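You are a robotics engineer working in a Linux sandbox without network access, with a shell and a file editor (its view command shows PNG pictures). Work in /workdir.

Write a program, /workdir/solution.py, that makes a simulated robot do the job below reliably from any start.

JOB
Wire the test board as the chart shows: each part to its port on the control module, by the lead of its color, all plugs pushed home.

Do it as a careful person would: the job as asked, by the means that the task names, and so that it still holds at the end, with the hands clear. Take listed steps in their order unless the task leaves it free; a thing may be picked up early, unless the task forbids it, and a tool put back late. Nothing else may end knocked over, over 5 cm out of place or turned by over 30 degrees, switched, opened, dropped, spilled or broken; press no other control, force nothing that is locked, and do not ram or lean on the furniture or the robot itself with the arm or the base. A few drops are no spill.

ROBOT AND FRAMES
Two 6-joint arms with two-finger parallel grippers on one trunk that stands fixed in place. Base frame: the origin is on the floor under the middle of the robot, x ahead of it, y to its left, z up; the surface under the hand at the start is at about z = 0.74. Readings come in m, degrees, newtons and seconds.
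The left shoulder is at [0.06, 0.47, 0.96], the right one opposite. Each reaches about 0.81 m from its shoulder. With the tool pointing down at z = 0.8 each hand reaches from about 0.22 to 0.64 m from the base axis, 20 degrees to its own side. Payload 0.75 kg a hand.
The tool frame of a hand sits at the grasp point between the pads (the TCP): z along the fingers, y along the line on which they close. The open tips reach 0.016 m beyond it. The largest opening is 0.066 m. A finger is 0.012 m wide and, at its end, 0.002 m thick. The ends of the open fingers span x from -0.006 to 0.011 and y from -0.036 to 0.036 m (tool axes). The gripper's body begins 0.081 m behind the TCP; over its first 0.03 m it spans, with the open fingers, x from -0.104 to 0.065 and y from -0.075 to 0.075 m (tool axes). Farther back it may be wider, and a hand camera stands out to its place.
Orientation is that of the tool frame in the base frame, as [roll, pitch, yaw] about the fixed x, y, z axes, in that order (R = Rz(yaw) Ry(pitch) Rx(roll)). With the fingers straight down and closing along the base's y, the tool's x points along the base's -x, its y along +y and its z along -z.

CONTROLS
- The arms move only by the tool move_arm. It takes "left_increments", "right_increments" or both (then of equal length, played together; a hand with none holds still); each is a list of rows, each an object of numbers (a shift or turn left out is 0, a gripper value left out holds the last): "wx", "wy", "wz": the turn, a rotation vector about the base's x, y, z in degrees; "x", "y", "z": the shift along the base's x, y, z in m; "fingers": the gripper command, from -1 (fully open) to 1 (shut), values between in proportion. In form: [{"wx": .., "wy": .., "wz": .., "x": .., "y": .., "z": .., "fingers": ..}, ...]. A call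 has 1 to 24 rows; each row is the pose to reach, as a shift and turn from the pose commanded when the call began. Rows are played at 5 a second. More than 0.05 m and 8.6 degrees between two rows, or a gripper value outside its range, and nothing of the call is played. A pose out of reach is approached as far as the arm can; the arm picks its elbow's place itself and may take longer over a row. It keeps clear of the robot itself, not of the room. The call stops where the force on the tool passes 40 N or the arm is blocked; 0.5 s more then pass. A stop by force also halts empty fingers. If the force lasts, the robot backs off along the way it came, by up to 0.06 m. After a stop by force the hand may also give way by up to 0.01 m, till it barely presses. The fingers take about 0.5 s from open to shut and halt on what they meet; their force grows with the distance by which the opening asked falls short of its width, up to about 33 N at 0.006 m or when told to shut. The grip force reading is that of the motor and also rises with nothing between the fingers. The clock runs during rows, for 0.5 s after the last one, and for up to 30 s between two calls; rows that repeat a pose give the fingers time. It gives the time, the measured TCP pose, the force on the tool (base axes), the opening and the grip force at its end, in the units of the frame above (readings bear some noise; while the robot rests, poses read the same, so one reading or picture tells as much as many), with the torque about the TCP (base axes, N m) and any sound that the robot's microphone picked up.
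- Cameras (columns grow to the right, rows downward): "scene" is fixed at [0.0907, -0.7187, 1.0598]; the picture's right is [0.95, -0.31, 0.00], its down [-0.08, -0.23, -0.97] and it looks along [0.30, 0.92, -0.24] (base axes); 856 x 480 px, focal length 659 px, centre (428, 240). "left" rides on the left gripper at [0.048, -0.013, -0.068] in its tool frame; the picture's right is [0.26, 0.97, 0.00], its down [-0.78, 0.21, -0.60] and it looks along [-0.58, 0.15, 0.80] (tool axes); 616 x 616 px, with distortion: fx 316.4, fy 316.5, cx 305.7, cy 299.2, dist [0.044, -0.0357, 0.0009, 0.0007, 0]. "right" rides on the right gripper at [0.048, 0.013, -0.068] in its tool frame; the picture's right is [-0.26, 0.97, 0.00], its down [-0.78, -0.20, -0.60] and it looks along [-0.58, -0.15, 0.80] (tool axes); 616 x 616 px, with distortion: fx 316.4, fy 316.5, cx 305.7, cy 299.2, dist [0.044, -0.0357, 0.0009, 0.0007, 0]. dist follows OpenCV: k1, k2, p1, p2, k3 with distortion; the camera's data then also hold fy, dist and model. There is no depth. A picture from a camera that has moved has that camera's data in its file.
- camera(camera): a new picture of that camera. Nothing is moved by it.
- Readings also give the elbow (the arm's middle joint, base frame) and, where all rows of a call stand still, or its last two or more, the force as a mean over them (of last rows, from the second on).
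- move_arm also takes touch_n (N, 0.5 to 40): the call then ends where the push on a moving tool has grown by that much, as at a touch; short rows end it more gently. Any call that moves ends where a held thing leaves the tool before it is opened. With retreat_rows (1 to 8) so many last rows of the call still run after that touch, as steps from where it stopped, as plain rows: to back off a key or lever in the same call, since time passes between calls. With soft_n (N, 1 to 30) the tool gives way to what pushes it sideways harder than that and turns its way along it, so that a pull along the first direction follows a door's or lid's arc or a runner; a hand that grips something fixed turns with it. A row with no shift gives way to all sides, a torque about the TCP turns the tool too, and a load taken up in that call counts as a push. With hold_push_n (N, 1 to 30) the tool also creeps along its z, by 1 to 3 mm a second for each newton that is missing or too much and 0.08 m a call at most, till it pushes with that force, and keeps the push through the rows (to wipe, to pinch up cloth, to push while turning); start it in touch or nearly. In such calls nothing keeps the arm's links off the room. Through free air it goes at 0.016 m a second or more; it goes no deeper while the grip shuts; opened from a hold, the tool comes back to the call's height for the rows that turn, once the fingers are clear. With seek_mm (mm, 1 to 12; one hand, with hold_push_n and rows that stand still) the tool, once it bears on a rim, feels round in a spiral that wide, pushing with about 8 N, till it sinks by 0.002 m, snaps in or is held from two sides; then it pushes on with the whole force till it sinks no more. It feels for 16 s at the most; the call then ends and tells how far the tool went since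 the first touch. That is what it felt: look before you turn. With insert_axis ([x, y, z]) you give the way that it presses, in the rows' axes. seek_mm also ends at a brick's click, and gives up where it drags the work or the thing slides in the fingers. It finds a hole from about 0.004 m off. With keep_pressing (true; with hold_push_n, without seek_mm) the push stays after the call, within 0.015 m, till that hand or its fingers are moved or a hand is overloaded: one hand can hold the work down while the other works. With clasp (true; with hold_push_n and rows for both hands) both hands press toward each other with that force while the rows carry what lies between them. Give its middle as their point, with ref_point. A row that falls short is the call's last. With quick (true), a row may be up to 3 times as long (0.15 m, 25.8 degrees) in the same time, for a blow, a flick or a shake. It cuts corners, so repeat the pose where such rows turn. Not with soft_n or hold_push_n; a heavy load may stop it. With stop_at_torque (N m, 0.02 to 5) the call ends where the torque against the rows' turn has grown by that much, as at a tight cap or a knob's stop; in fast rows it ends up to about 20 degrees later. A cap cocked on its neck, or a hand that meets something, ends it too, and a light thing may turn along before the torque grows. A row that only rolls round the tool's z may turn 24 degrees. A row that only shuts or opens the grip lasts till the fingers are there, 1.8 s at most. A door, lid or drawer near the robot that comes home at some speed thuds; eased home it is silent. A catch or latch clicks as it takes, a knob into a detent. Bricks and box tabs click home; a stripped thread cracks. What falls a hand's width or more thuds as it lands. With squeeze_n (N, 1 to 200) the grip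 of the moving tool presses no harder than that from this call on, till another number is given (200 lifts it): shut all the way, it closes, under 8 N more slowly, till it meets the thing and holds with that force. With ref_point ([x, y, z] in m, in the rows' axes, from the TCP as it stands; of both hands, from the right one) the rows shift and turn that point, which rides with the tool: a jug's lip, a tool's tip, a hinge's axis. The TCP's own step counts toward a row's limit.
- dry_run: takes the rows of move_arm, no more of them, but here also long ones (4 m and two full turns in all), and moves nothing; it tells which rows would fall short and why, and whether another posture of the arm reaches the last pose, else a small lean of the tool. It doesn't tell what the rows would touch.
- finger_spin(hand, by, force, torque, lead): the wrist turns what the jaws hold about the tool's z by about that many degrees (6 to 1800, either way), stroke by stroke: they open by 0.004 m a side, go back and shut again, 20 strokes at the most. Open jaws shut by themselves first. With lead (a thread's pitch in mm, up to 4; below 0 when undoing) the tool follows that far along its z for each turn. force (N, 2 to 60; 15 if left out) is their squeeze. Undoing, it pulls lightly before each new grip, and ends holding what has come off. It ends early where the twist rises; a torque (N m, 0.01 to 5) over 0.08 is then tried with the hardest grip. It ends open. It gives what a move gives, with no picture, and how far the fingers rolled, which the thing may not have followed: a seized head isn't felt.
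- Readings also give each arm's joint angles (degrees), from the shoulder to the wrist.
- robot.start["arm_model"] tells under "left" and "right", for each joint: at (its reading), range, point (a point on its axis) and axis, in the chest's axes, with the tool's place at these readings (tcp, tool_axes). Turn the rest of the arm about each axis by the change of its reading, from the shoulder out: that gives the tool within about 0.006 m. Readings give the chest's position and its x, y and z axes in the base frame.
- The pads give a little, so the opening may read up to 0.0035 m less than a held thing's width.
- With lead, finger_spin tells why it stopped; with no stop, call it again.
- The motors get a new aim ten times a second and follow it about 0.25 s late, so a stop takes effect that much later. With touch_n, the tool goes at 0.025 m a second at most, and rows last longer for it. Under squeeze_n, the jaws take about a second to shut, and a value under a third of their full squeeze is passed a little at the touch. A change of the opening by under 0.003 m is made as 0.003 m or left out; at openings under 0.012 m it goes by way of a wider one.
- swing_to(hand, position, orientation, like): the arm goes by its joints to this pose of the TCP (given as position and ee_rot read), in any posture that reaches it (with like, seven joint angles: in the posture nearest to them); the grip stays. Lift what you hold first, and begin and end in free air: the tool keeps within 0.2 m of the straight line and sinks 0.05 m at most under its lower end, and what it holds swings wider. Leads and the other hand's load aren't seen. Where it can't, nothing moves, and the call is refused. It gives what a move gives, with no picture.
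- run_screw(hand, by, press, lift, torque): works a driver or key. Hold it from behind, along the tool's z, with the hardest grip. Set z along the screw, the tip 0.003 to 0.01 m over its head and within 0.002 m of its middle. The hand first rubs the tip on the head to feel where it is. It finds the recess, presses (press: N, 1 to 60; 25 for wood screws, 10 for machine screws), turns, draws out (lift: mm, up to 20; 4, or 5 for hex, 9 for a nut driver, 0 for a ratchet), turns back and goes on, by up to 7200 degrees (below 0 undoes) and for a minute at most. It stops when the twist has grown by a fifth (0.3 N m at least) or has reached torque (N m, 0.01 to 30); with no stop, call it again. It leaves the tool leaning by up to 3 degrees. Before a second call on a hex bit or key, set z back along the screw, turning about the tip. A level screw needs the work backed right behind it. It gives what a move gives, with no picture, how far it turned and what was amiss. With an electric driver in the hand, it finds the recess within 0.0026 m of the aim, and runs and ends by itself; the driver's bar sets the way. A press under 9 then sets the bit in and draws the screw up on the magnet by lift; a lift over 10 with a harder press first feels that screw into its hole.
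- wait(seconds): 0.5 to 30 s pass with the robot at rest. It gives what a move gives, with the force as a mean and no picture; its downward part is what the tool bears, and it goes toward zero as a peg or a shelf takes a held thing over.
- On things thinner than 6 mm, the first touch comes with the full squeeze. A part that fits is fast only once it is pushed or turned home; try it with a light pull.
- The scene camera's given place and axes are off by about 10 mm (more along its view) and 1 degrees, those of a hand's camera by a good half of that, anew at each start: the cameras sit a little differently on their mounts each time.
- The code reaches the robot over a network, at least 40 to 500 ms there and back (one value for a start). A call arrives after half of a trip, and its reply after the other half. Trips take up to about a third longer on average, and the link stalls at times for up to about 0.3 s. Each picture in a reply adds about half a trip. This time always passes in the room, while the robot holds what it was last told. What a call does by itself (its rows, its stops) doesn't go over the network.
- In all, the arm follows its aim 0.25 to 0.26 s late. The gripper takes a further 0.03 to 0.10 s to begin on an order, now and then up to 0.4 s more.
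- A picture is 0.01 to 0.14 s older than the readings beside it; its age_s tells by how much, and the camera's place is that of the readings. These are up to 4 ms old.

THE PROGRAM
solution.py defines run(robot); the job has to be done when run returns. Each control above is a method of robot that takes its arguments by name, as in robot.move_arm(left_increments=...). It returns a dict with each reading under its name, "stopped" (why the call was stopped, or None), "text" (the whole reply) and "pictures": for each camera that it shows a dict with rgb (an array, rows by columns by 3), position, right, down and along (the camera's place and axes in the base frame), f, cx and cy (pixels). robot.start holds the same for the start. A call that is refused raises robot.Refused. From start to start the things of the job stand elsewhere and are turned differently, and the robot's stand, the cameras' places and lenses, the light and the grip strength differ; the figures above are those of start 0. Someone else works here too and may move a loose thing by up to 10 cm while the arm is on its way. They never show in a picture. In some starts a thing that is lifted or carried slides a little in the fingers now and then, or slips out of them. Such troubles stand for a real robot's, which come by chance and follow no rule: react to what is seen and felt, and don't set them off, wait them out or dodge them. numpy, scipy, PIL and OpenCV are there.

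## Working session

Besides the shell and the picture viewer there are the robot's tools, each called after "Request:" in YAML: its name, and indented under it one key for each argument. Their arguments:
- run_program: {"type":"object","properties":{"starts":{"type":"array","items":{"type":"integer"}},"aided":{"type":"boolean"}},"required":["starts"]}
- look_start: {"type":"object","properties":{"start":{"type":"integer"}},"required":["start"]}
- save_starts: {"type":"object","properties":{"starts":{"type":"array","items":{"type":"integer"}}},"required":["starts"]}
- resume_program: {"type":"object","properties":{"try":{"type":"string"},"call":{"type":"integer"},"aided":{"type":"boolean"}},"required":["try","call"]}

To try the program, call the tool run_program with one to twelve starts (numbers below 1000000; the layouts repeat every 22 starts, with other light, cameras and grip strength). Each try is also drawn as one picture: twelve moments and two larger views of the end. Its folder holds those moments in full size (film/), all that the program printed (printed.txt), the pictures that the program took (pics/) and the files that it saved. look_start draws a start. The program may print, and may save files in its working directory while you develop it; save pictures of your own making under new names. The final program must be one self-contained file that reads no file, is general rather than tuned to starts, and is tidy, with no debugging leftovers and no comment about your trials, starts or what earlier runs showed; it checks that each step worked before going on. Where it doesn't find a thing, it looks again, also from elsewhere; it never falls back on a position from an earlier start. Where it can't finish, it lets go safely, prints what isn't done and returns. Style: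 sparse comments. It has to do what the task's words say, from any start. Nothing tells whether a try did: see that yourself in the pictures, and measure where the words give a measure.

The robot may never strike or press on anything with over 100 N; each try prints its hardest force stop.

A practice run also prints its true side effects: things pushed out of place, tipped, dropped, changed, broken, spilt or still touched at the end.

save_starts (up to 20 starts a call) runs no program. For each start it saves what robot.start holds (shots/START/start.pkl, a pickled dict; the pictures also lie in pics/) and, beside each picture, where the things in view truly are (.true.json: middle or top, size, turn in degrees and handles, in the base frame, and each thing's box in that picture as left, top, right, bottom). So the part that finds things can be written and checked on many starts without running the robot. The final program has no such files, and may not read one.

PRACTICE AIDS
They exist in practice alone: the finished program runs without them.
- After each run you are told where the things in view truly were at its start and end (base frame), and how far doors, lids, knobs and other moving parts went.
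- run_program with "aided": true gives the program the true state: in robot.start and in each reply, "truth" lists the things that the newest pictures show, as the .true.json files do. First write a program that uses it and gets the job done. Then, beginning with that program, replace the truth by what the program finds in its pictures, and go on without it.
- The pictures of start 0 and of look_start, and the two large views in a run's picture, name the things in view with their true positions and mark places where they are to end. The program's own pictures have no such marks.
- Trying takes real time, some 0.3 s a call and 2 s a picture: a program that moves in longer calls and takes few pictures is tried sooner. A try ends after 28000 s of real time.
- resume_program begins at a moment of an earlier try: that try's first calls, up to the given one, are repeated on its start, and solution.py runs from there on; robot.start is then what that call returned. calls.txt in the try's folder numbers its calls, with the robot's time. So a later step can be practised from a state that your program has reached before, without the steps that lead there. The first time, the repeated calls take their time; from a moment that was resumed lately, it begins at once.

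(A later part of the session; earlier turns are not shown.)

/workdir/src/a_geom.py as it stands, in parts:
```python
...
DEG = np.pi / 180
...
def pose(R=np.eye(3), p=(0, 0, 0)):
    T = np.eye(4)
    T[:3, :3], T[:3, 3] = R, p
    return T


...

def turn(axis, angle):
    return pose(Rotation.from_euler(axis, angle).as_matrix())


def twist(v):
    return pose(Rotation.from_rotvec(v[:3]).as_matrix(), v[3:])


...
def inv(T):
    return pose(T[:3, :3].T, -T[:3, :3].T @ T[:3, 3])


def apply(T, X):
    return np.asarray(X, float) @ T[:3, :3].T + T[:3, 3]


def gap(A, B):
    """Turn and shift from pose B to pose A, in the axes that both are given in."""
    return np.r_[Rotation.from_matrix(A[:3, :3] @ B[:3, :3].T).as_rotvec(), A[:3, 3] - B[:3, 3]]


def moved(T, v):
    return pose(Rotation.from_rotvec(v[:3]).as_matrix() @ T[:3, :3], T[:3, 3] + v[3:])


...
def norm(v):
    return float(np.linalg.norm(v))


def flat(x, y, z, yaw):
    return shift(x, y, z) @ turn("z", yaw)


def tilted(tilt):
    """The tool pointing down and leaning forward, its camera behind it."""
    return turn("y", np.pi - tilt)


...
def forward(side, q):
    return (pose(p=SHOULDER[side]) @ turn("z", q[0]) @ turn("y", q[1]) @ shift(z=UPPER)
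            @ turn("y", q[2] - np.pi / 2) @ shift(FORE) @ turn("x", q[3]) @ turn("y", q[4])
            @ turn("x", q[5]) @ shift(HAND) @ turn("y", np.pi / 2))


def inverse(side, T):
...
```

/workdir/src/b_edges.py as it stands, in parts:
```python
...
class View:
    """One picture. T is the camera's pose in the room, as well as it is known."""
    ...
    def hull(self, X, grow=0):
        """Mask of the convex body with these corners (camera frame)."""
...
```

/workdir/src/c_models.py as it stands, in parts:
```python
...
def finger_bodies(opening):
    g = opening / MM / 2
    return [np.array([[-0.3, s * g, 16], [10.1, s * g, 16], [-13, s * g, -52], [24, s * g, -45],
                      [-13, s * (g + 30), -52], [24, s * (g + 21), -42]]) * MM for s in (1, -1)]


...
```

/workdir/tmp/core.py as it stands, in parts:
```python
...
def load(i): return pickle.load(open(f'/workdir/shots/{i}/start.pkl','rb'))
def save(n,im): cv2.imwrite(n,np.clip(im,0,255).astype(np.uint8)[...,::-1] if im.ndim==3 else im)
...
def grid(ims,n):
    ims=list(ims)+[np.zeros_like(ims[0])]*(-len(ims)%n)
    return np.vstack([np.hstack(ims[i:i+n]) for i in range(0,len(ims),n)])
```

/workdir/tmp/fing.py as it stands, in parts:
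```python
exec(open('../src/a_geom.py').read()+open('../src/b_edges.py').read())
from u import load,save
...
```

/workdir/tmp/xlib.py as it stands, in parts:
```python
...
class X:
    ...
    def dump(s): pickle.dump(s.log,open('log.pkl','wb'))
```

```bash
cd /workdir; cat src/c_models.py; cat tmp/core.py; cat tmp/xlib.py
```

```text
# ---------------------------------------------------------------- the fingers

def finger_edges(opening):
    g, rows = opening / MM / 2, []
    for s in (1, -1):
        rows += edge([-0.3, s * g, 16], [-5.8, s * g, -14], [0, -s, 0], 3)
        rows += edge([-0.3, s * g, 16], [10.1, s * g, 16], [0, -s, 1], 1.3, 0.8)
        rows += edge([10.1, s * (g - 0.9), 16], [15.9, s * (g + 7.4), -9], [1, 0, 1], 3)
    return np.array(rows)


def finger_bodies(opening):
    g = opening / MM / 2
    return [np.array([[-0.3, s * g, 16], [10.1, s * g, 16], [-13, s * g, -52], [24, s * g, -45],
                      [-13, s * (g + 30), -52], [24, s * (g + 21), -42]]) * MM for s in (1, -1)]


def find_mount(view, nominal, opening):
    """Where the tool truly is in the camera's frame, from the outline of the fingers."""
    image = 60 * np.log(view.rgb.mean(2) + 15)
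    edges = finger_edges(opening)
    slope = np.dstack(np.gradient(cv2.GaussianBlur(image, (0, 0), 2))[::-1])
    n = project_edges(view, edges, nominal)[1]
    steps = np.arange(-11, 11.1) * MM
    shifts = np.array(list(itertools.product(steps, repeat=3)))
    u = view.pixels(apply(nominal, edges[:, :3])[None] + shifts[:, None])
    score = np.clip((nearest(slope, u) * n).sum(-1), -6, 6).sum(1)
    start = pose(p=shifts[score.argmax()]) @ nominal
    return Fit(view, image, lambda T: edges, nominal, [0.4 * DEG] * 3 + [4 * MM] * 3, (6, 3, 2), 3,
               start, inv(nominal)[:3, 3])


# ---------------------------------------------------------------- the board
# Its frame: origin in the mouth of port 3, x into the sockets, y to the left. Sizes in mm.

SOCKETS = {"heater": 225, "inlet valve": 145, "port 1": 80, "port 2": 40, "port 3": 0, "port 4": -40,
           "port 5": -80, "door switch": -145, "wash motor": -210, "sensor": -275}
SOCKET_HEIGHT = 38 * MM
PLATE_TOP, PLATE_FRONT, PLATE_ENDS = -26.4, -32.5, (-308, 258)
POST, MODULE = 15.1, 104.3
BOARD_BODIES = np.array([[[0, -MODULE, PLATE_TOP], [70, MODULE, 31]]]
                        + [[[0, y - POST, PLATE_TOP], [27, y + POST, 14]]
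                           for y in SOCKETS.values() if abs(y) > MODULE]) * MM
FRAMES, LABELS, OUTLINES, PLATE = 10, 11, 12, 13


def board_edges():
    rows = []

    def rectangle(y, w, h, way, trim, step, group):
        for s in (1, -1):
            rows.extend(edge([0, y - w, s * h], [0, y + w, s * h], [0, 0, s * way], trim, step, group=group))
            rows.extend(edge([0, y + s * w, -h], [0, y + s * w, h], [0, s * way, 0], trim, step, group=group))

    for i, y in enumerate(SOCKETS.values()):
        rectangle(y, 6.7, 3.6, 1, 1.2, 1.2, i)
        if abs(y) < MODULE:
            rectangle(y, 13.78, 11.08, -1, 3, 2, FRAMES)
            continue
        rows += edge([0, y - POST, PLATE_TOP], [0, y + POST, PLATE_TOP], [0, 0, 1], 3, 3, 0, 0.5, OUTLINES)
        for s, x in ((1, -25.9), (-1, -2.7)):
            rows += edge([0.5, y + s * POST, PLATE_TOP], [0.5, y + s * POST, 14], [0, -s, 0], 3, 3, 0, 0.5, OUTLINES)
            rows += edge([-2.7, y + s * 28, PLATE_TOP], [-25.9, y + s * 28, PLATE_TOP], [0, -s, 0], 2, 3, group=LABELS)
            rows += edge([x, y - 28, PLATE_TOP], [x, y + 28, PLATE_TOP], [s, 0, 0], 3, 4, group=LABELS)
    rows += edge([0, -MODULE, PLATE_TOP], [0, MODULE, PLATE_TOP], [0, 0, -1], 4, 4, 0, 0.5, OUTLINES)
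    rows += edge([PLATE_FRONT, PLATE_ENDS[0], -37.5], [PLATE_FRONT, PLATE_ENDS[1], -37.5], [0, 0, 1], 8, 4, 0, 0.3, PLATE)
    return np.array(rows)


BOARD_EDGES = board_edges()


def behind(eye, X, boxes, slack=0.8 * MM):
    """Which points are hidden from the eye by one of the boxes."""
    hidden = np.zeros(len(X), bool)
    d = eye - X + 1e-12
    for low, high in boxes:
        a, b = (low + slack - X) / d, (high - slack - X) / d
        enter, leave = np.minimum(a, b).max(1), np.maximum(a, b).min(1)
        hidden |= (leave > np.maximum(enter, 0)) & (enter < 1)
    return hidden


def board_model(taken=()):
    boxes = list(BOARD_BODIES)
    boxes += [np.array([[-34, SOCKETS[s] - 11, -10], [1, SOCKETS[s] + 11, 10]]) * MM for s in taken]

    def model(T):
        eye, E = inv(T)[:3, 3], BOARD_EDGES
        to_eye = eye - E[:, :3]
        distance = np.linalg.norm(to_eye, axis=1)
        upright = (E[:, 11] == OUTLINES) & (np.abs(E[:, 5]) > 0.5)
        keep = ~(upright & ((to_eye * E[:, 6:9]).sum(1) < 0.003))
        keep &= distance < max(0.22, 1.6 * distance.min())
        return E[keep & ~behind(eye, E[:, :3], boxes)]
    return model


def board_image(view):
    return 60 * np.log(view.rgb[..., 1:].mean(2) + 60)


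def find_slots(view):
    """Pixels of dark, solid spots on a light ground."""
    grey = cv2.GaussianBlur(view.rgb[..., 1:].mean(2), (0, 0), 0.8)
    ground = cv2.morphologyEx(grey, cv2.MORPH_CLOSE, cv2.getStructuringElement(cv2.MORPH_ELLIPSE, (23, 23)))
    dark = ((grey < 0.55 * ground) & (view.blocked == 0)).astype(np.uint8)
    spots = []
    for outline in cv2.findContours(dark, cv2.RETR_LIST, cv2.CHAIN_APPROX_NONE)[0]:
        area = cv2.contourArea(outline)
        if 14 < area < 1200 and area > 0.85 * cv2.contourArea(cv2.convexHull(outline)):
            m = cv2.moments(outline)
            spot = np.array([m["m10"], m["m01"]]) / m["m00"]
            if nearest(dark, spot):
                spots.append(spot)
    return np.array(spots).reshape(-1, 2)


def search_board(view):
    """The board's fit in a picture, without knowing where it stands; None if it isn't seen."""
    spots = find_slots(view)
    level = TABLE + SOCKET_HEIGHT
    places = view.on_level(spots, level) if len(spots) else np.zeros((0, 3))
    near = np.linalg.norm(places - view.T[:3, 3], axis=1) < 0.45
    spots, places = spots[near], places[near, 0] + 1j * places[near, 1]
    slots = 1j * np.array(list(SOCKETS.values())) * MM
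    guesses = {}
    for i, j in itertools.permutations(range(len(spots)), 2):
        for a, b in itertools.combinations(range(len(slots)), 2):
            scale = (places[i] - places[j]) / (slots[a] - slots[b])
            if 0.75 < abs(scale) < 1.3 and abs(np.angle(scale)) < 40 * DEG:
                origin = places[i] - scale * slots[a]
                miss = np.abs((origin + scale * slots)[:, None] - places)
                pairs = tuple((k, miss[k].argmin()) for k in np.flatnonzero(miss.min(1) < 5 * MM))
                guesses[pairs] = flat(origin.real, origin.imag, level, np.angle(scale))
    image, best = board_image(view), None
    spread = np.array([4 * DEG, 4 * DEG, 10 * DEG, 0.05, 0.05, 0.01])
    for pairs in sorted(guesses, key=len, reverse=True)[:12]:
        prior = inv(view.T) @ guesses[pairs]
        pivot = pose(p=inv(prior)[:3, 3])
        X = np.array([[0, slots[k].imag, 0] for k, _ in pairs])
        u = spots[[i for _, i in pairs]]
        v = least_squares(lambda v: np.r_[(view.pixels(apply(prior @ pivot @ twist(v) @ inv(pivot), X)) - u).ravel(),
                                          v / spread], np.zeros(6), x_scale=spread).x
        fit = Fit(view, image, board_model(), prior, spread, (8, 6, 4, 3, 2, 2), 1.0,
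                  prior @ pivot @ twist(v) @ inv(pivot), pivot[:3, 3])
        if fit.share > 0.6 and fit.count > 150 and (best is None or fit.count * fit.share > best.count * best.share):
            best = fit
    return best

import glob as _g
for _f in sorted(_g.glob('/workdir/src/[a-y]_*.py')): exec(compile(open(_f).read(),_f,'exec'))
import pickle,json,time
np.set_printoptions(suppress=True,precision=2,linewidth=200)
def load(i): return pickle.load(open(f'/workdir/shots/{i}/start.pkl','rb'))
def save(n,im): cv2.imwrite(n,np.clip(im,0,255).astype(np.uint8)[...,::-1] if im.ndim==3 else im)
def rd(s,c): return pose(Rotation.from_euler('xyz',s[c+'_ee_rot'],degrees=True).as_matrix(),s[c+'_position'])
def draw(im,view,f):
    u=project_edges(view,f.edges,f.T)[0]
    for q,g in zip(u,f.good): cv2.circle(im,tuple(np.round(q).astype(int)),1,(0,255,0) if g else (255,0,255),-1)
def u8(view,k=1.3): return np.clip(view.rgb*k,0,255).astype(np.uint8)
def grid(ims,n):
    ims=list(ims)+[np.zeros_like(ims[0])]*(-len(ims)%n)
    return np.vstack([np.hstack(ims[i:i+n]) for i in range(0,len(ims),n)])
import numpy as np, pickle, time
from scipy.spatial.transform import Rotation as Ro
DOWN=np.diag([-1.,1,-1])
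def rz(a): return Ro.from_euler('z',a,degrees=True).as_matrix()
def ry(a): return Ro.from_euler('y',a,degrees=True).as_matrix()
def ori(yaw,tilt): return rz(yaw)@ry(-tilt)@DOWN
class X:
    def __init__(s,robot):
        s.r=robot; s.last=robot.start; s.log=[]; s.cmd={h:s.pose(h) for h in ('left','right')}
    def pose(s,h):
        return np.array(s.last[h+'_position']),Ro.from_euler('xyz',s.last[h+'_ee_rot'],degrees=True).as_matrix()
    def go(s,h,p,R,fingers=None,step=0.04,hold=0,**kw):
        p0,R0=s.cmd[h]; d=np.array(p)-p0; w=Ro.from_matrix(R@R0.T).as_rotvec(degrees=True)
        n=max(1,int(np.ceil(max(np.linalg.norm(d)/step,np.linalg.norm(w)/8))))
        rows=[]
        for i in list(range(1,n+1))+[n]*hold:
            a=i/n; r=dict(zip(('x','y','z','wx','wy','wz'),map(float,np.r_[d*a,w*a])))
            if fingers is not None: r['fingers']=fingers
            rows.append(r)
        t=time.time()
        s.last=s.r.move_arm(**{h+'_increments':rows},**kw)
        s.cmd[h]=(np.array(p,float),R)
        pm,Rm=s.pose(h)
        print('go',h,np.round(p,4),'err mm',np.round((pm-p)*1e3,1),'deg',np.round(Ro.from_matrix(Rm@R.T).as_rotvec(degrees=True),1),'F',s.last[h+'_ft_force'],'stop',s.last['stopped'],'t',s.last['t'],'op',s.last[h+'_opening'],s.last[h+'_finger_force'],'pics',list(s.last.get('pictures',{})),'real',round(time.time()-t,1))
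        return s.last
    def pic(s,c,tag=''):
        t=time.time()
        r=s.r.camera(camera=c); s.log.append((tag,c,r,dict((k,v) for k,v in s.last.items() if k!='pictures')))
        print('pic',len(s.log)-1,c,tag,round(time.time()-t,1))
        return r
    def dump(s): pickle.dump(s.log,open('log.pkl','wb'))
```

```bash
cd /workdir; cat > tmp/a.py <<'E'
exec(open('/workdir/tmp/core.py').read())
L=pickle.load(open('runs/005_start0/log.pkl','rb'))
ims=[]
for i,(tag,c,r,m) in enumerate(L):
    p=r['pictures'][c]; print(i,tag,c,m[c+'_position'],m[c+'_ee_rot'],m[c+'_opening'],[ (t.get('name'),) for t in r.get('truth',[])][:0])
    if c!='scene': ims.append(np.clip(p['rgb']*1.2,0,255).astype(np.uint8))
save('tmp/z.png',grid([ims[i] for i in (0,1,2,3,5,8)],3))
print(json.dumps(L[0][2].get('truth'))[:3000])
E
python3 tmp/a.py
```

```text
0  left [0.3294, 0.3965, 0.8638] [179.8, 21.1, -93.2] 0.0329 []
1  left [0.3296, 0.3878, 0.7856] [179.9, 21.2, -93.1] 0.0329 []
2  left [0.3285, 0.3889, 0.7566] [179.6, 21.5, -93.2] 0.0328 []
3  left [0.3285, 0.3889, 0.7571] [179.3, 21.5, -93.6] 0.0169 []
4  left [0.3256, 0.3892, 0.8325] [178.8, 21.7, -93.5] 0.0169 []
5  left [0.4182, 0.252, 0.8262] [179.9, 18.7, -179.9] 0.0167 []Traceback (most recent call last):
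  File "/workdir/tmp/a.py", line 5, in <module>
    p=r['pictures'][c]; print(i,tag,c,m[c+'_position'],m[c+'_ee_rot'],m[c+'_opening'],[ (t.get('name'),) for t in r.get('truth',[])][:0])
                                      ~^^^^^^^^^^^^^^^
KeyError: 'scene_position'
```

View /workdir/start0/pics/000_scene.png

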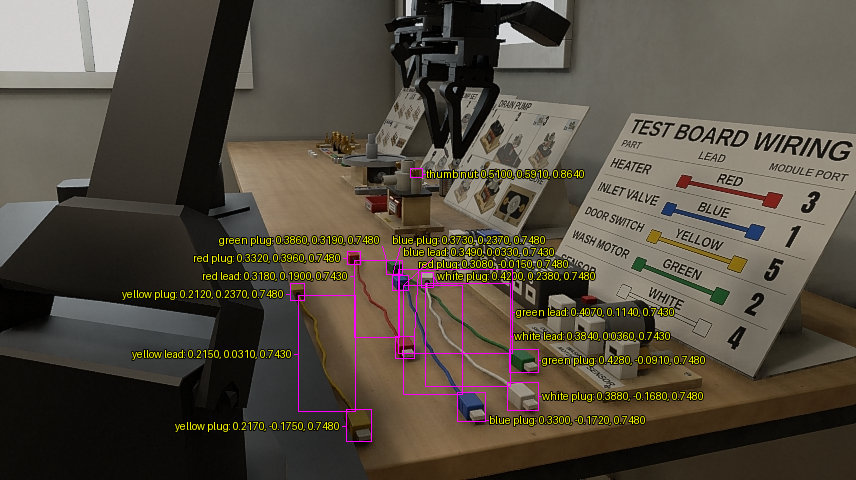

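```bash
cd /workdir; cat > tmp/a.py <<'E'
exec(open('/workdir/tmp/core.py').read())
L=pickle.load(open('runs/005_start0/log.pkl','rb'))
ims={}
for i,(tag,c,r,m) in enumerate(L):
    p=r['pictures'][c]
    if c!='scene':
        print(i,tag,c,m[c+'_position'],m[c+'_ee_rot'],m[c+'_opening'])
        ims[i]=(np.clip(p['rgb']*1.2,0,255).astype(np.uint8))
k=sorted(ims); print(k)
save('tmp/z.png',grid([ims[i] for i in (k[0],k[1],k[2],k[3],k[5],k[-2])],3))
print(json.dumps(L[0][2].get('truth'))[:3000])
E
python3 tmp/a.py
```

```text
0  left [0.3294, 0.3965, 0.8638] [179.8, 21.1, -93.2] 0.0329
1  left [0.3296, 0.3878, 0.7856] [179.9, 21.2, -93.1] 0.0329
2  left [0.3285, 0.3889, 0.7566] [179.6, 21.5, -93.2] 0.0328
3  left [0.3285, 0.3889, 0.7571] [179.3, 21.5, -93.6] 0.0169
4  left [0.3256, 0.3892, 0.8325] [178.8, 21.7, -93.5] 0.0169
5  left [0.4182, 0.252, 0.8262] [179.9, 18.7, -179.9] 0.0167
7  left [0.4368, 0.2529, 0.7869] [-180.0, 18.6, -180.0] 0.0167
8  left [0.463, 0.2517, 0.786] [-179.7, 18.9, -179.8] 0.0167
9  left [0.4495, 0.1032, 0.7861] [179.9, 19.0, 179.5] 0.0167
10  left [0.4649, 0.1027, 0.7858] [-179.9, 18.9, -179.9] 0.0167
[0, 1, 2, 3, 4, 5, 7, 8, 9, 10]
[{"name": "yellow lead", "centre": [0.215, 0.031, 0.743], "corners": [[0.213, 0.212, 0.748], [0.216, -0.15, 0.748], [0.216, -0.15, 0.748], [0.213, 0.212, 0.748]], "top_z": 0.748}, {"name": "yellow plug", "centre": [0.212, 0.237, 0.748], "size": [0.018, 0.016, 0.038], "yaw": 1.0, "tilt": 90, "foot_top_z": [0.74, 0.756]}, {"name": "yellow plug", "centre": [0.217, -0.175, 0.748], "size": [0.018, 0.016, 0.038], "yaw": -179.0, "tilt": 90, "foot_top_z": [0.74, 0.756]}, {"name": "red lead", "centre": [0.318, 0.19, 0.743], "corners": [[0.309, 0.01, 0.748], [0.309, 0.01, 0.748], [0.331, 0.371, 0.748], [0.331, 0.371, 0.748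]], "top_z": 0.748}, {"name": "red plug", "centre": [0.332, 0.396, 0.748], "size": [0.018, 0.016, 0.038], "yaw": -3.0, "tilt": 90, "foot_top_z": [0.74, 0.756]}, {"name": "red plug", "centre": [0.308, -0.015, 0.748], "size": [0.018, 0.016, 0.038], "yaw": 176.0, "tilt": 90, "foot_top_z": [0.74, 0.756]}, {"name": "white lead", "centre": [0.384, 0.036, 0.743], "corners": [[0.386, -0.144, 0.748], [0.386, -0.144, 0.748], [0.412, 0.214, 0.748], [0.412, 0.214, 0.748]], "top_z": 0.748}, {"name": "white plug", "centre": [0.42, 0.238, 0.748], "size": [0.018, 0.016, 0.038], "yaw": -19.0, "tilt": 90, "foot_top_z": [0.74, 0.756]}, {"name": "white plug", "centre": [0.388, -0.168, 0.748], "size": [0.018, 0.016, 0.038], "yaw": -176.0, "tilt": 90, "foot_top_z": [0.74, 0.756]}, {"name": "blue lead", "centre": [0.349, 0.033, 0.743], "corners": [[0.331, -0.147, 0.748], [0.331, -0.147, 0.748], [0.373, 0.212, 0.748], [0.373, 0.212, 0.748]], "top_z": 0.748}, {"name": "blue plug", "centre": [0.373, 0.237, 0.748], "size": [0.018, 0.016, 0.038], "yaw": 0.0, "tilt": 90, "foot_top_z": [0.74, 0.756]}, {"name": "blue plug", "centre": [0.33, -0.172, 0.748], "size": [0.018, 0.016, 0.038], "yaw": 179.0, "tilt": 90, "foot_top_z": [0.74, 0.756]}, {"name": "green lead", "centre": [0.407, 0.114, 0.743], "corners": [[0.389, 0.294, 0.748], [0.425, -0.066, 0.748], [0.425, -0.066, 0.748], [0.389, 0.294, 0.748]], "top_z": 0.748}, {"name": "green plug", "centre": [0.386, 0.319, 0.748], "size": [0.018, 0.016, 0.038], "yaw": 6.0, "tilt": 90, "foot_top_z": [0.74, 0.756]}, {"name": "green plug", "centre": [0.428, -0.091, 0.748], "size": [0.018, 0.016, 0.038], "yaw": -174.0, "tilt": 90, "foot_top_z": [0.74, 0.756]}, {"name": "scaled impeller", "centre": [0.495, 0.5, 0.752], "size": [0.043, 0.043, 0.024], "yaw": -70.0,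 "tilt": 0, "foot_top_z": [0.74, 0.764]}]
```

View /workdir/tmp/z.png

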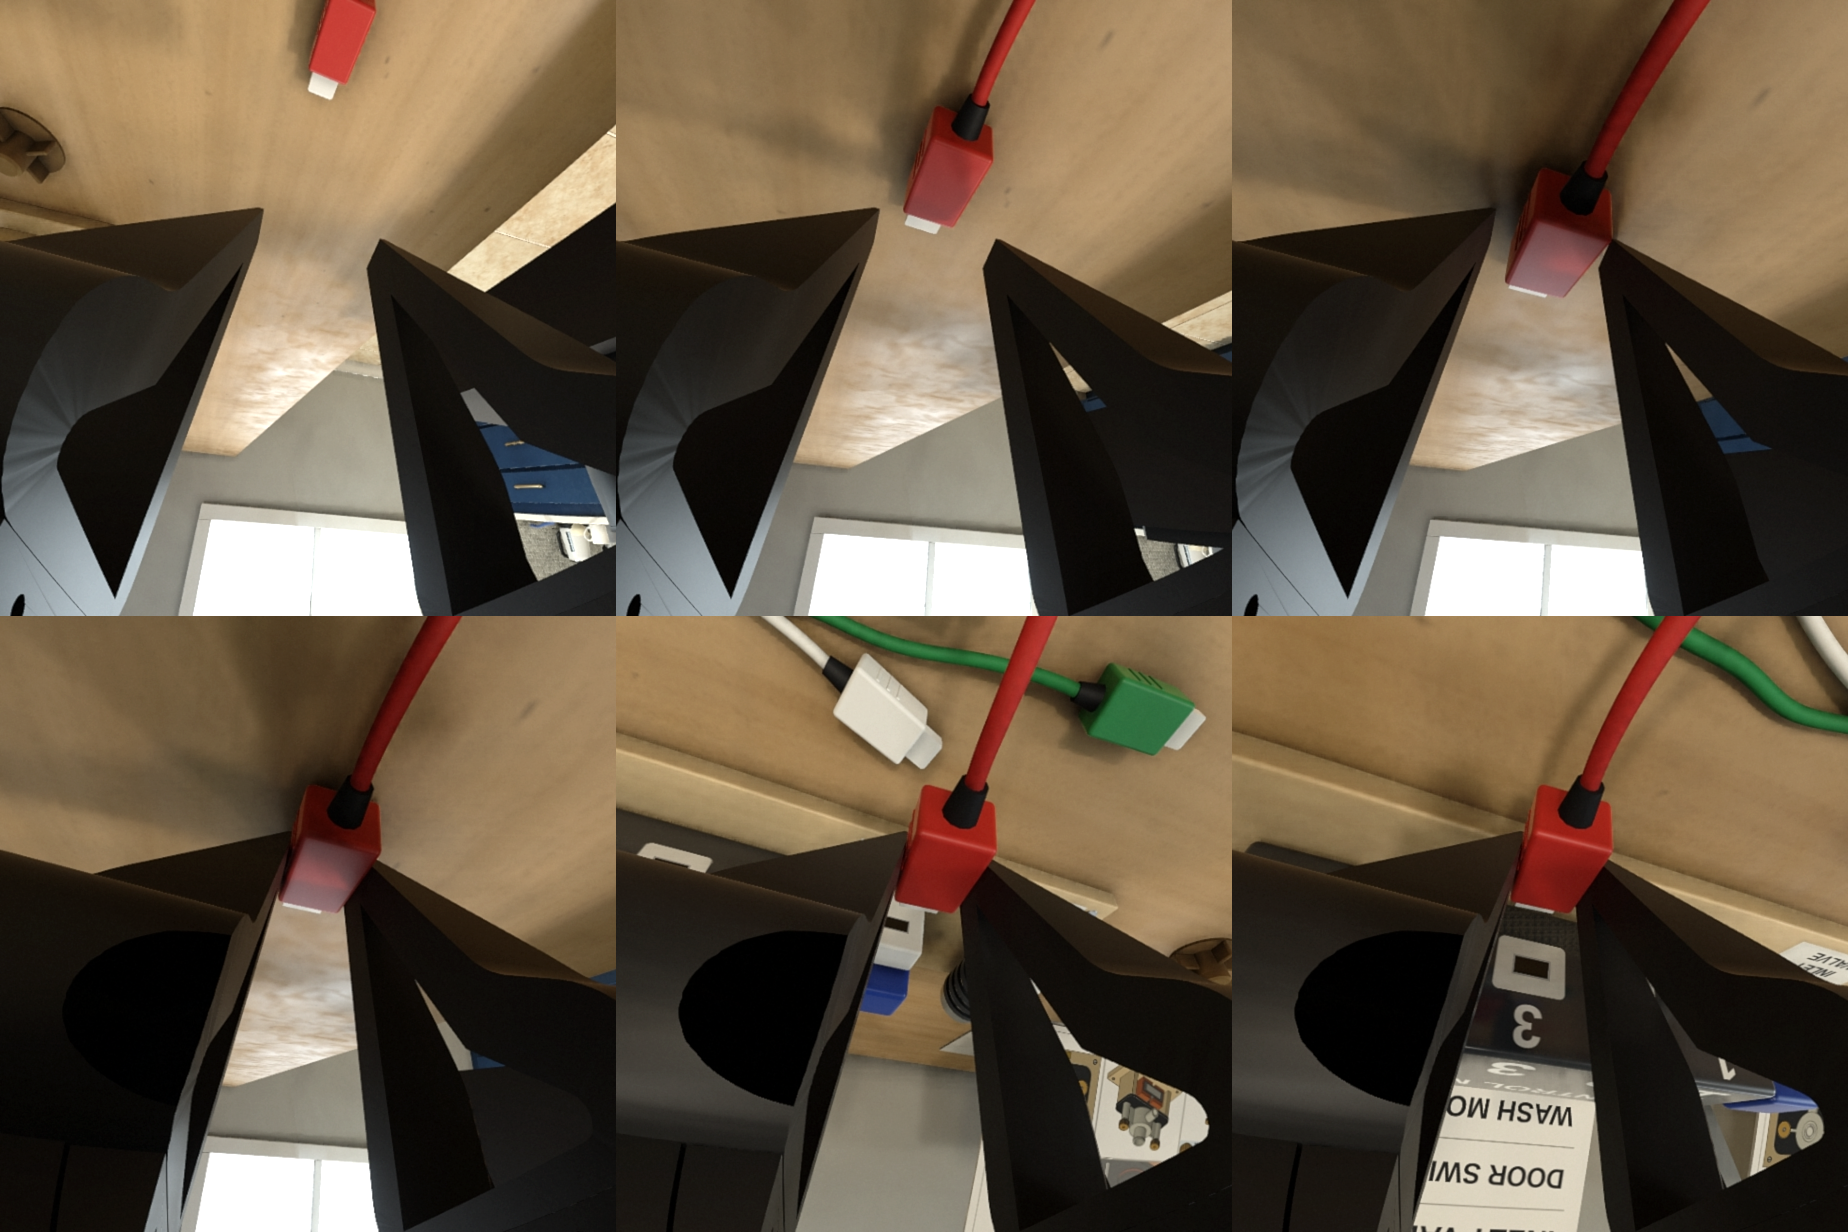

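```bash
cd /workdir; cat tmp/b.py; cat solution.py | sed -n 30,200p; python3 - <<'E'
exec(open('/workdir/tmp/core.py').read())
s=load(0); print(json.dumps(s['arm_model'])[:2500] if not isinstance(s['arm_model'],str) else s['arm_model'][:2500])
print(s.keys()); print({k:v for k,v in s['pictures']['left'].items() if k!='rgb'})
E
```

```text
from core import *
L=pickle.load(open('/workdir/runs/004_start0/log.pkl','rb'))[:14]+pickle.load(open('/workdir/runs/003_start0/log.pkl','rb'))
ims=[];M={}
for i,l in enumerate(L):
    c=l[1]; v=View(l[2]['pictures'][c]); nom=inv(v.T)@rd(l[3],c)
    if c not in M:
        f=find_mount(v,nom,l[3][c+'_opening']); M[c]=f.T; print(c,f.share,(inv(f.T)-inv(nom))[:3,3]*1e3)
    for b in finger_bodies(l[3][c+'_opening']): v.blocked|=v.hull(apply(M[c],b),4)
    t=time.time(); f=search_board(v)
    if f is None: print(i,None); continue
    B=v.T@f.T; print(i,c,f.count,round(f.share,2),untwist(B)*[57.3,57.3,57.3,1e3,1e3,1e3],round(time.time()-t,2))
    im=u8(v); im[v.blocked>0]//=2; im[...,2][v.blocked>0]+=40; draw(im,v,f); ims.append(im[:450])
save('z.png',grid(ims[::3][:6],3))
def twist(v):
    return pose(Rotation.from_rotvec(v[:3]).as_matrix(), v[3:])


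def untwist(T):
    return np.r_[Rotation.from_matrix(T[:3, :3]).as_rotvec(), T[:3, 3]]


def inv(T):
    return pose(T[:3, :3].T, -T[:3, :3].T @ T[:3, 3])


def apply(T, X):
    return np.asarray(X, float) @ T[:3, :3].T + T[:3, 3]


def gap(A, B):
    """Turn and shift from pose B to pose A, in the axes that both are given in."""
    return np.r_[Rotation.from_matrix(A[:3, :3] @ B[:3, :3].T).as_rotvec(), A[:3, 3] - B[:3, 3]]


def moved(T, v):
    return pose(Rotation.from_rotvec(v[:3]).as_matrix() @ T[:3, :3], T[:3, 3] + v[3:])


def heading(T):
    return np.arctan2(T[1, 0], T[0, 0])


def wrap(a):
    return (a + np.pi) % (2 * np.pi) - np.pi


def norm(v):
    return float(np.linalg.norm(v))


def flat(x, y, z, yaw):
    return shift(x, y, z) @ turn("z", yaw)


def tilted(tilt):
    """The tool pointing down and leaning forward, its camera behind it."""
    return turn("y", np.pi - tilt)


# ---------------------------------------------------------------- arm kinematics

SHOULDER = {"left": np.array([0.06, 0.47, 0.96]), "right": np.array([0.06, -0.47, 0.96])}
UPPER, FORE, HAND = 0.3059, 0.3, 0.2


def forward(side, q):
    return (pose(p=SHOULDER[side]) @ turn("z", q[0]) @ turn("y", q[1]) @ shift(z=UPPER)
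            @ turn("y", q[2] - np.pi / 2) @ shift(FORE) @ turn("x", q[3]) @ turn("y", q[4])
            @ turn("x", q[5]) @ shift(HAND) @ turn("y", np.pi / 2))


def inverse(side, T):
    d = T[:3, 3] - HAND * T[:3, 2] - SHOULDER[side]
    reach = np.clip(norm(d), 0.05, UPPER + FORE - 1e-5)
    lean = np.arctan2(np.hypot(d[0], d[1]), d[2]) - np.arccos(
        (UPPER ** 2 + reach ** 2 - FORE ** 2) / (2 * UPPER * reach))
    bend = np.arccos((reach ** 2 - UPPER ** 2 - FORE ** 2) / (2 * UPPER * FORE))
    yaw = np.arctan2(d[1], d[0])
    M = inv(turn("z", yaw) @ turn("y", lean + bend - np.pi / 2)) @ T @ turn("y", -np.pi / 2)
    roll, pitch = np.arctan2(M[1, 0], -M[2, 0]), np.arccos(np.clip(M[0, 0], -1, 1))
    N = inv(turn("x", roll) @ turn("y", pitch)) @ M
    return np.array([yaw, lean, bend, roll, pitch, np.arctan2(N[2, 1], N[1, 1])])


def jacobian(side, q):
    T = forward(side, q)
    return np.array([gap(forward(side, q + 1e-5 * e), T) / 1e-5 for e in np.eye(6)]).T

import pickle
def run(robot):
    log=[]
    for side,p in (('left',(.44,.12,.82)),('right',(.44,-.08,.82))):
        rd=lambda r:pose(Rotation.from_euler('xyz',r[side+'_ee_rot'],degrees=True).as_matrix(),r[side+'_position'])
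        st={'cmd':rd(robot.start)}
        def play(Ts,tag,**kw):
            rows=[dict(zip(('wx','wy','wz','x','y','z'),map(float,gap(T,st['cmd'])/np.r_[[DEG]*3,1,1,1]))) for T in Ts]
            r=getattr(robot,'move_arm')(**{side+'_increments':rows},**kw); st['cmd']=Ts[-1]
            log.append((side,tag,Ts[-1],rd(r),r[side+'_ft_force'],r[side+'_ft_torque'],r[side+'_joint angles']))
        def go(T,tag,hold=0):
            g=gap(T,st['cmd']); n=int(max(norm(g[3:])/.04,norm(g[:3])/(7*DEG)))+1
            play([moved(st['cmd'],g*(i+1)/n) for i in range(n)]+[T]*hold,tag)
        T0=shift(*p)@tilted(25*DEG); go(T0,'home',2); q0=inverse(side,T0)
        for j in range(6):
            for a in (.4,.8,1.2,1.6,2,1.6,1.2,.8,.4,0,-.4,-.8,-1.2,-1.6,-2,-1,0):
                go(forward(side,q0+np.eye(6)[j]*a*DEG),('j',j,a))
        for k in range(6):
            go(moved(T0,np.r_[np.random.randn(3)*.03,np.random.randn(3)*.008]),'away'); go(T0,'back',0); go(T0,'rest',4)
            play([forward(side,q0+np.array([1,1,-1.5,1.5,1.5,-1.5])*a*DEG) for a in (1.2,1.2,-1,-1,.8,.8,-.65,-.65,.5,.5,-.4,-.4,.3,.3,-.2,-.2,0,0)],'dither')
        go(shift(.3,p[1]*3,.95)@tilted(0),'park')
    pickle.dump(log,open('log.pkl','wb'))
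{"left": {"at": [13.41, 7.15, 0.01, 81.94, -0.11, 91.76, 13.26], "range": [[-175.0, 175.0], [-104.0, 70.0], [0.0, 0.0], [2.0, 178.0], [-175.0, 175.0], [-105.0, 126.0], [-175.0, 175.0]], "point": [[0.06, 0.47, -0.048], [0.06, 0.47, 0.0], [0.06, 0.47, 0.0], [0.1538, 0.4476, 0.2903], [0.3483, 0.4013, 0.2934], [0.4456, 0.3781, 0.295], [0.4441, 0.3787, 0.1903]], "axis": [[0.0, 0.0, -1.0], [0.2319, 0.9727, 0.0], [0.0, 0.0, 0.0], [0.2319, 0.9727, 0.0], [-0.9726, 0.2318, -0.0159], [0.2318, 0.9728, 0.002], [0.014, -0.0054, 0.9999]], "slides": [false, false, false, false, false, false, false], "tcp": [0.4429, 0.3792, 0.0953], "tool_axes": [[-0.9999, 0.0017, 0.0132], [0.0017, 1.0, 0.0054], [-0.0132, 0.0054, -0.9999]]}, "right": {"at": [54.24, 27.0, 0.01, 62.77, 0.01, 91.27, 53.95], "range": [[-175.0, 175.0], [-104.0, 70.0], [0.0, 0.0], [2.0, 178.0], [-175.0, 175.0], [-105.0, 126.0], [-175.0, 175.0]], "point": [[0.06, -0.47, -0.0481], [0.06, -0.47, 0.0], [0.06, -0.47, 0.0], [0.1706, -0.3164, 0.2403], [0.2875, -0.1541, 0.2411], [0.3459, -0.073, 0.2414], [0.3448, -0.0745, 0.1367]], "axis": [[0.0, 0.0, 1.0], [-0.8114, 0.5844, 0.0], [0.0, 0.0, 0.0], [-0.8114, 0.5844, 0.0], [0.5844, 0.8114, 0.004], [-0.8114, 0.5844, 0.0001], [-0.0107, -0.0147, -0.9998]], "slides": [false, false, false, false, false, false, false], "tcp": [0.3439, -0.0759, 0.0417], "tool_axes": [[-0.9999, -0.0041, 0.01], [-0.0042, 0.9999, -0.0147], [-0.0099, -0.0147, -0.9998]]}}
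dict_keys(['stopped', 'text', 't', 'left_position', 'left_ee_rot', 'left_ft_force', 'left_ft_torque', 'left_opening', 'left_finger_force', 'left_joint angles', 'left_elbow', 'right_position', 'right_ee_rot', 'right_ft_force', 'right_ft_torque', 'right_opening', 'right_finger_force', 'right_joint angles', 'right_elbow', 'chest position', 'chest axes', 'pictures', 'arm_model'])
{'position': array([0.4 , 0.37, 1.12]), 'right': array([-0.25,  0.97,  0.01]), 'down': array([0.78, 0.2 , 0.59]), 'along': array([ 0.57,  0.15, -0.81]), 'f': 316.4, 'cx': 305.7, 'cy': 299.2, 'fy': 316.5, 'dist': array([ 0.04, -0.04,  0.  ,  0.  ,  0.  ]), 'model': 'radial', 'age_s': 0.034}
```

```bash
cd /workdir; python3 - <<'E'
import re
s=open('src/a_geom.py').read()
s=s.replace('''def turn(axis, angle):
    return pose(Rotation.from_euler(axis, angle).as_matrix())
''','''def turn(axis, angle):
    i, j = {"x": (1, 2), "y": (2, 0), "z": (0, 1)}[axis]
    T = np.eye(4)
    T[i, i] = T[j, j] = np.cos(angle)
    T[j, i], T[i, j] = np.sin(angle), -np.sin(angle)
    return T
''')
open('src/a_geom.py','w').write(s)
E
cat > src/e_arm.py <<'E'

# ---------------------------------------------------------------- one arm

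DEAD_BAND = np.array([0.1, 0.9, 0.35, 0.3, 0.3, 0.3]) * DEG
SAG = np.array([0, 0, 1.1, 0, -0.55, 0]) * DEG
FULL_OPENING = 0.066
ROW_KEYS = ("wx", "wy", "wz", "x", "y", "z")


def steps_between(A, B, shift_step, turn_step):
    g = gap(B, A)
    n = int(max(norm(g[3:]) / shift_step, norm(g[:3]) / turn_step)) + 1
    return [moved(A, g * (i + 1) / n) for i in range(n)]


class Arm:
    """Moves are given as true poses; `offsets` tells how far the joints are from their readings."""

    def __init__(self, robot, side):
        self.robot, self.side = robot, side
        self.offsets, self.slack = np.zeros(6), np.zeros(6)
        self.take(robot.start)
        view = View(robot.start["pictures"][side])
        self.nominal = inv(view.T) @ forward(side, self.read)
        self.mount = self.nominal

    def take(self, reply):
        R = Rotation.from_euler("xyz", reply[self.side + "_ee_rot"], degrees=True).as_matrix()
        self.read = inverse(self.side, pose(R, reply[self.side + "_position"]))
        self.opening = reply[self.side + "_opening"]
        self.reply = reply

    @property
    def joints(self):
        return self.read + self.offsets

    @property
    def tool(self):
        return forward(self.side, self.joints)

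    def aim(self, read, slack):
        return forward(self.side, read + DEAD_BAND * slack - SAG)

    def play(self, rows, opening=None, **options):
        rows = [dict(zip(ROW_KEYS, map(float, np.r_[row[:3] / DEG, row[3:]]))) for row in rows]
        if opening is not None:
            rows[0]["fingers"] = float(np.clip(1 - 2 * opening / FULL_OPENING, -1, 1))
        self.take(self.robot.move_arm(**{self.side + "_increments": rows}, **options))
        return self.reply["stopped"]

    def follow(self, path, opening=None, rest=1, **options):
        """Go through these joint angles, each joint led by its dead band. Tells why it stopped, if it did."""
        start = self.aim(self.read, self.slack)
        aims, slacks, before = [start], [self.slack], self.joints
        for q in path:
            slack = np.where(np.abs(q - before) > 0.03 * DEG, np.sign(q - before), slacks[-1])
            more = steps_between(aims[-1], self.aim(q - self.offsets, slack), 0.048, 8.3 * DEG)
            aims, slacks, before = aims + more, slacks + [slack] * len(more), q
        aims, slacks = aims + aims[-1:] * rest, slacks + slacks[-1:] * rest
        for first in range(0, len(aims) - 1, 24):
            rows = [gap(T, aims[first]) for T in aims[first + 1:first + 25]]
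            self.slack = slacks[first + len(rows)]
            stopped = self.play(rows, opening, **options)
            if stopped:
                return stopped
        return None

    def line(self, A, B, step=0.03):
        return [inverse(self.side, T) for T in steps_between(A, B, step, 6 * DEG)]

    def sweep(self, a, b, step=0.04):
        """Evenly spaced joint angles from a to b."""
        fine = [a + (b - a) * s for s in np.linspace(0, 1, 13)]
        gaps = [gap(forward(self.side, q), forward(self.side, p)) for p, q in zip(fine, fine[1:])]
        n = int(12 * max(max(norm(g[3:]) / step, norm(g[:3]) / (7.5 * DEG)) for g in gaps)) + 1
        return [a + (b - a) * (i + 1) / n for i in range(n)]

    def slide(self, target, step=0.03, **options):
        return self.follow(self.line(self.tool, target, step), **options)

    def look(self, gains=(1, 1, 1)):
        view = View(self.robot.camera(camera=self.side)["pictures"][self.side], gains)
        self.read = inverse(self.side, view.T @ self.nominal)
        view.T = self.tool @ inv(self.mount)
        for body in finger_bodies(self.opening):
            view.blocked |= view.hull(apply(self.mount, body), 4)
        return view
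E
cat > tmp/build.sh <<'E'
#!/bin/bash
# usage: build.sh extra.py
cd /workdir; cat src/[a-y]_*.py "$@" > solution.py; python3 -m py_compile solution.py
E
chmod +x tmp/build.sh
cat > tmp/x_cal.py <<'E'

import pickle, time
def run(robot):
    log=[]
    arms={s:Arm(robot,s) for s in ('left','right')}
    def go(a,T,**kw):
        q=inverse(a.side,T); st=a.follow(a.sweep(a.joints,q),**kw)
        print(a.side,np.round(T[:3,3],3),'q',np.round(q/DEG),'err',np.round((a.joints-q)/DEG,2),np.round(gap(a.tool,T)[3:]*1e3,1),st,'reach' in a.reply['text'],a.reply['t'])
    def pic(a):
        r=robot.camera(camera=a.side); log.append((a.side,r['pictures'][a.side],{k:v for k,v in a.reply.items() if k!='pictures'},r.get('truth'),a.slack.copy()))
    def P(x,y,z,yaw,tilt): return flat(x,y,z,yaw*DEG)@tilted(tilt*DEG)
    go(arms['right'],P(.33,-.42,1.0,0,0))
    for side,views in (('left',[(.38,.25,.98,0,-15),(.42,.14,.90,0,45),(.42,.08,.86,0,30),(.43,.05,.83,0,30),(.42,.16,.84,0,20),(.42,.25,.85,0,12),(.42,.33,.85,0,10),(.38,.28,.88,-40,20),(.36,.15,.87,-60,30),(.40,.05,.87,45,10),(.38,.15,.87,50,15),(.33,.2,.9,0,0),(.42,.14,.90,0,45)]),
                       ('right',[(.38,-.08,.98,0,-15),(.42,-.02,.90,0,45),(.42,-.01,.86,0,35),(.43,-.05,.83,0,30),(.42,-.12,.84,0,20),(.42,-.2,.85,0,12),(.38,-.2,.88,40,20),(.36,-.05,.87,60,30),(.40,-.05,.87,-45,10),(.38,-.1,.87,-40,15),(.33,-.1,.9,0,0),(.42,-.02,.90,0,45)])):
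        a=arms[side]
        for i,v in enumerate(views):
            go(a,P(*v),opening=0.033 if i==len(views)-1 else None); pic(a)
        go(a,P(.33,.45*(1 if side=='left' else -1),1.0,0,0))
    pickle.dump(log,open('log.pkl','wb'))
E
tmp/build.sh tmp/x_cal.py
```

```text
(no output)
```

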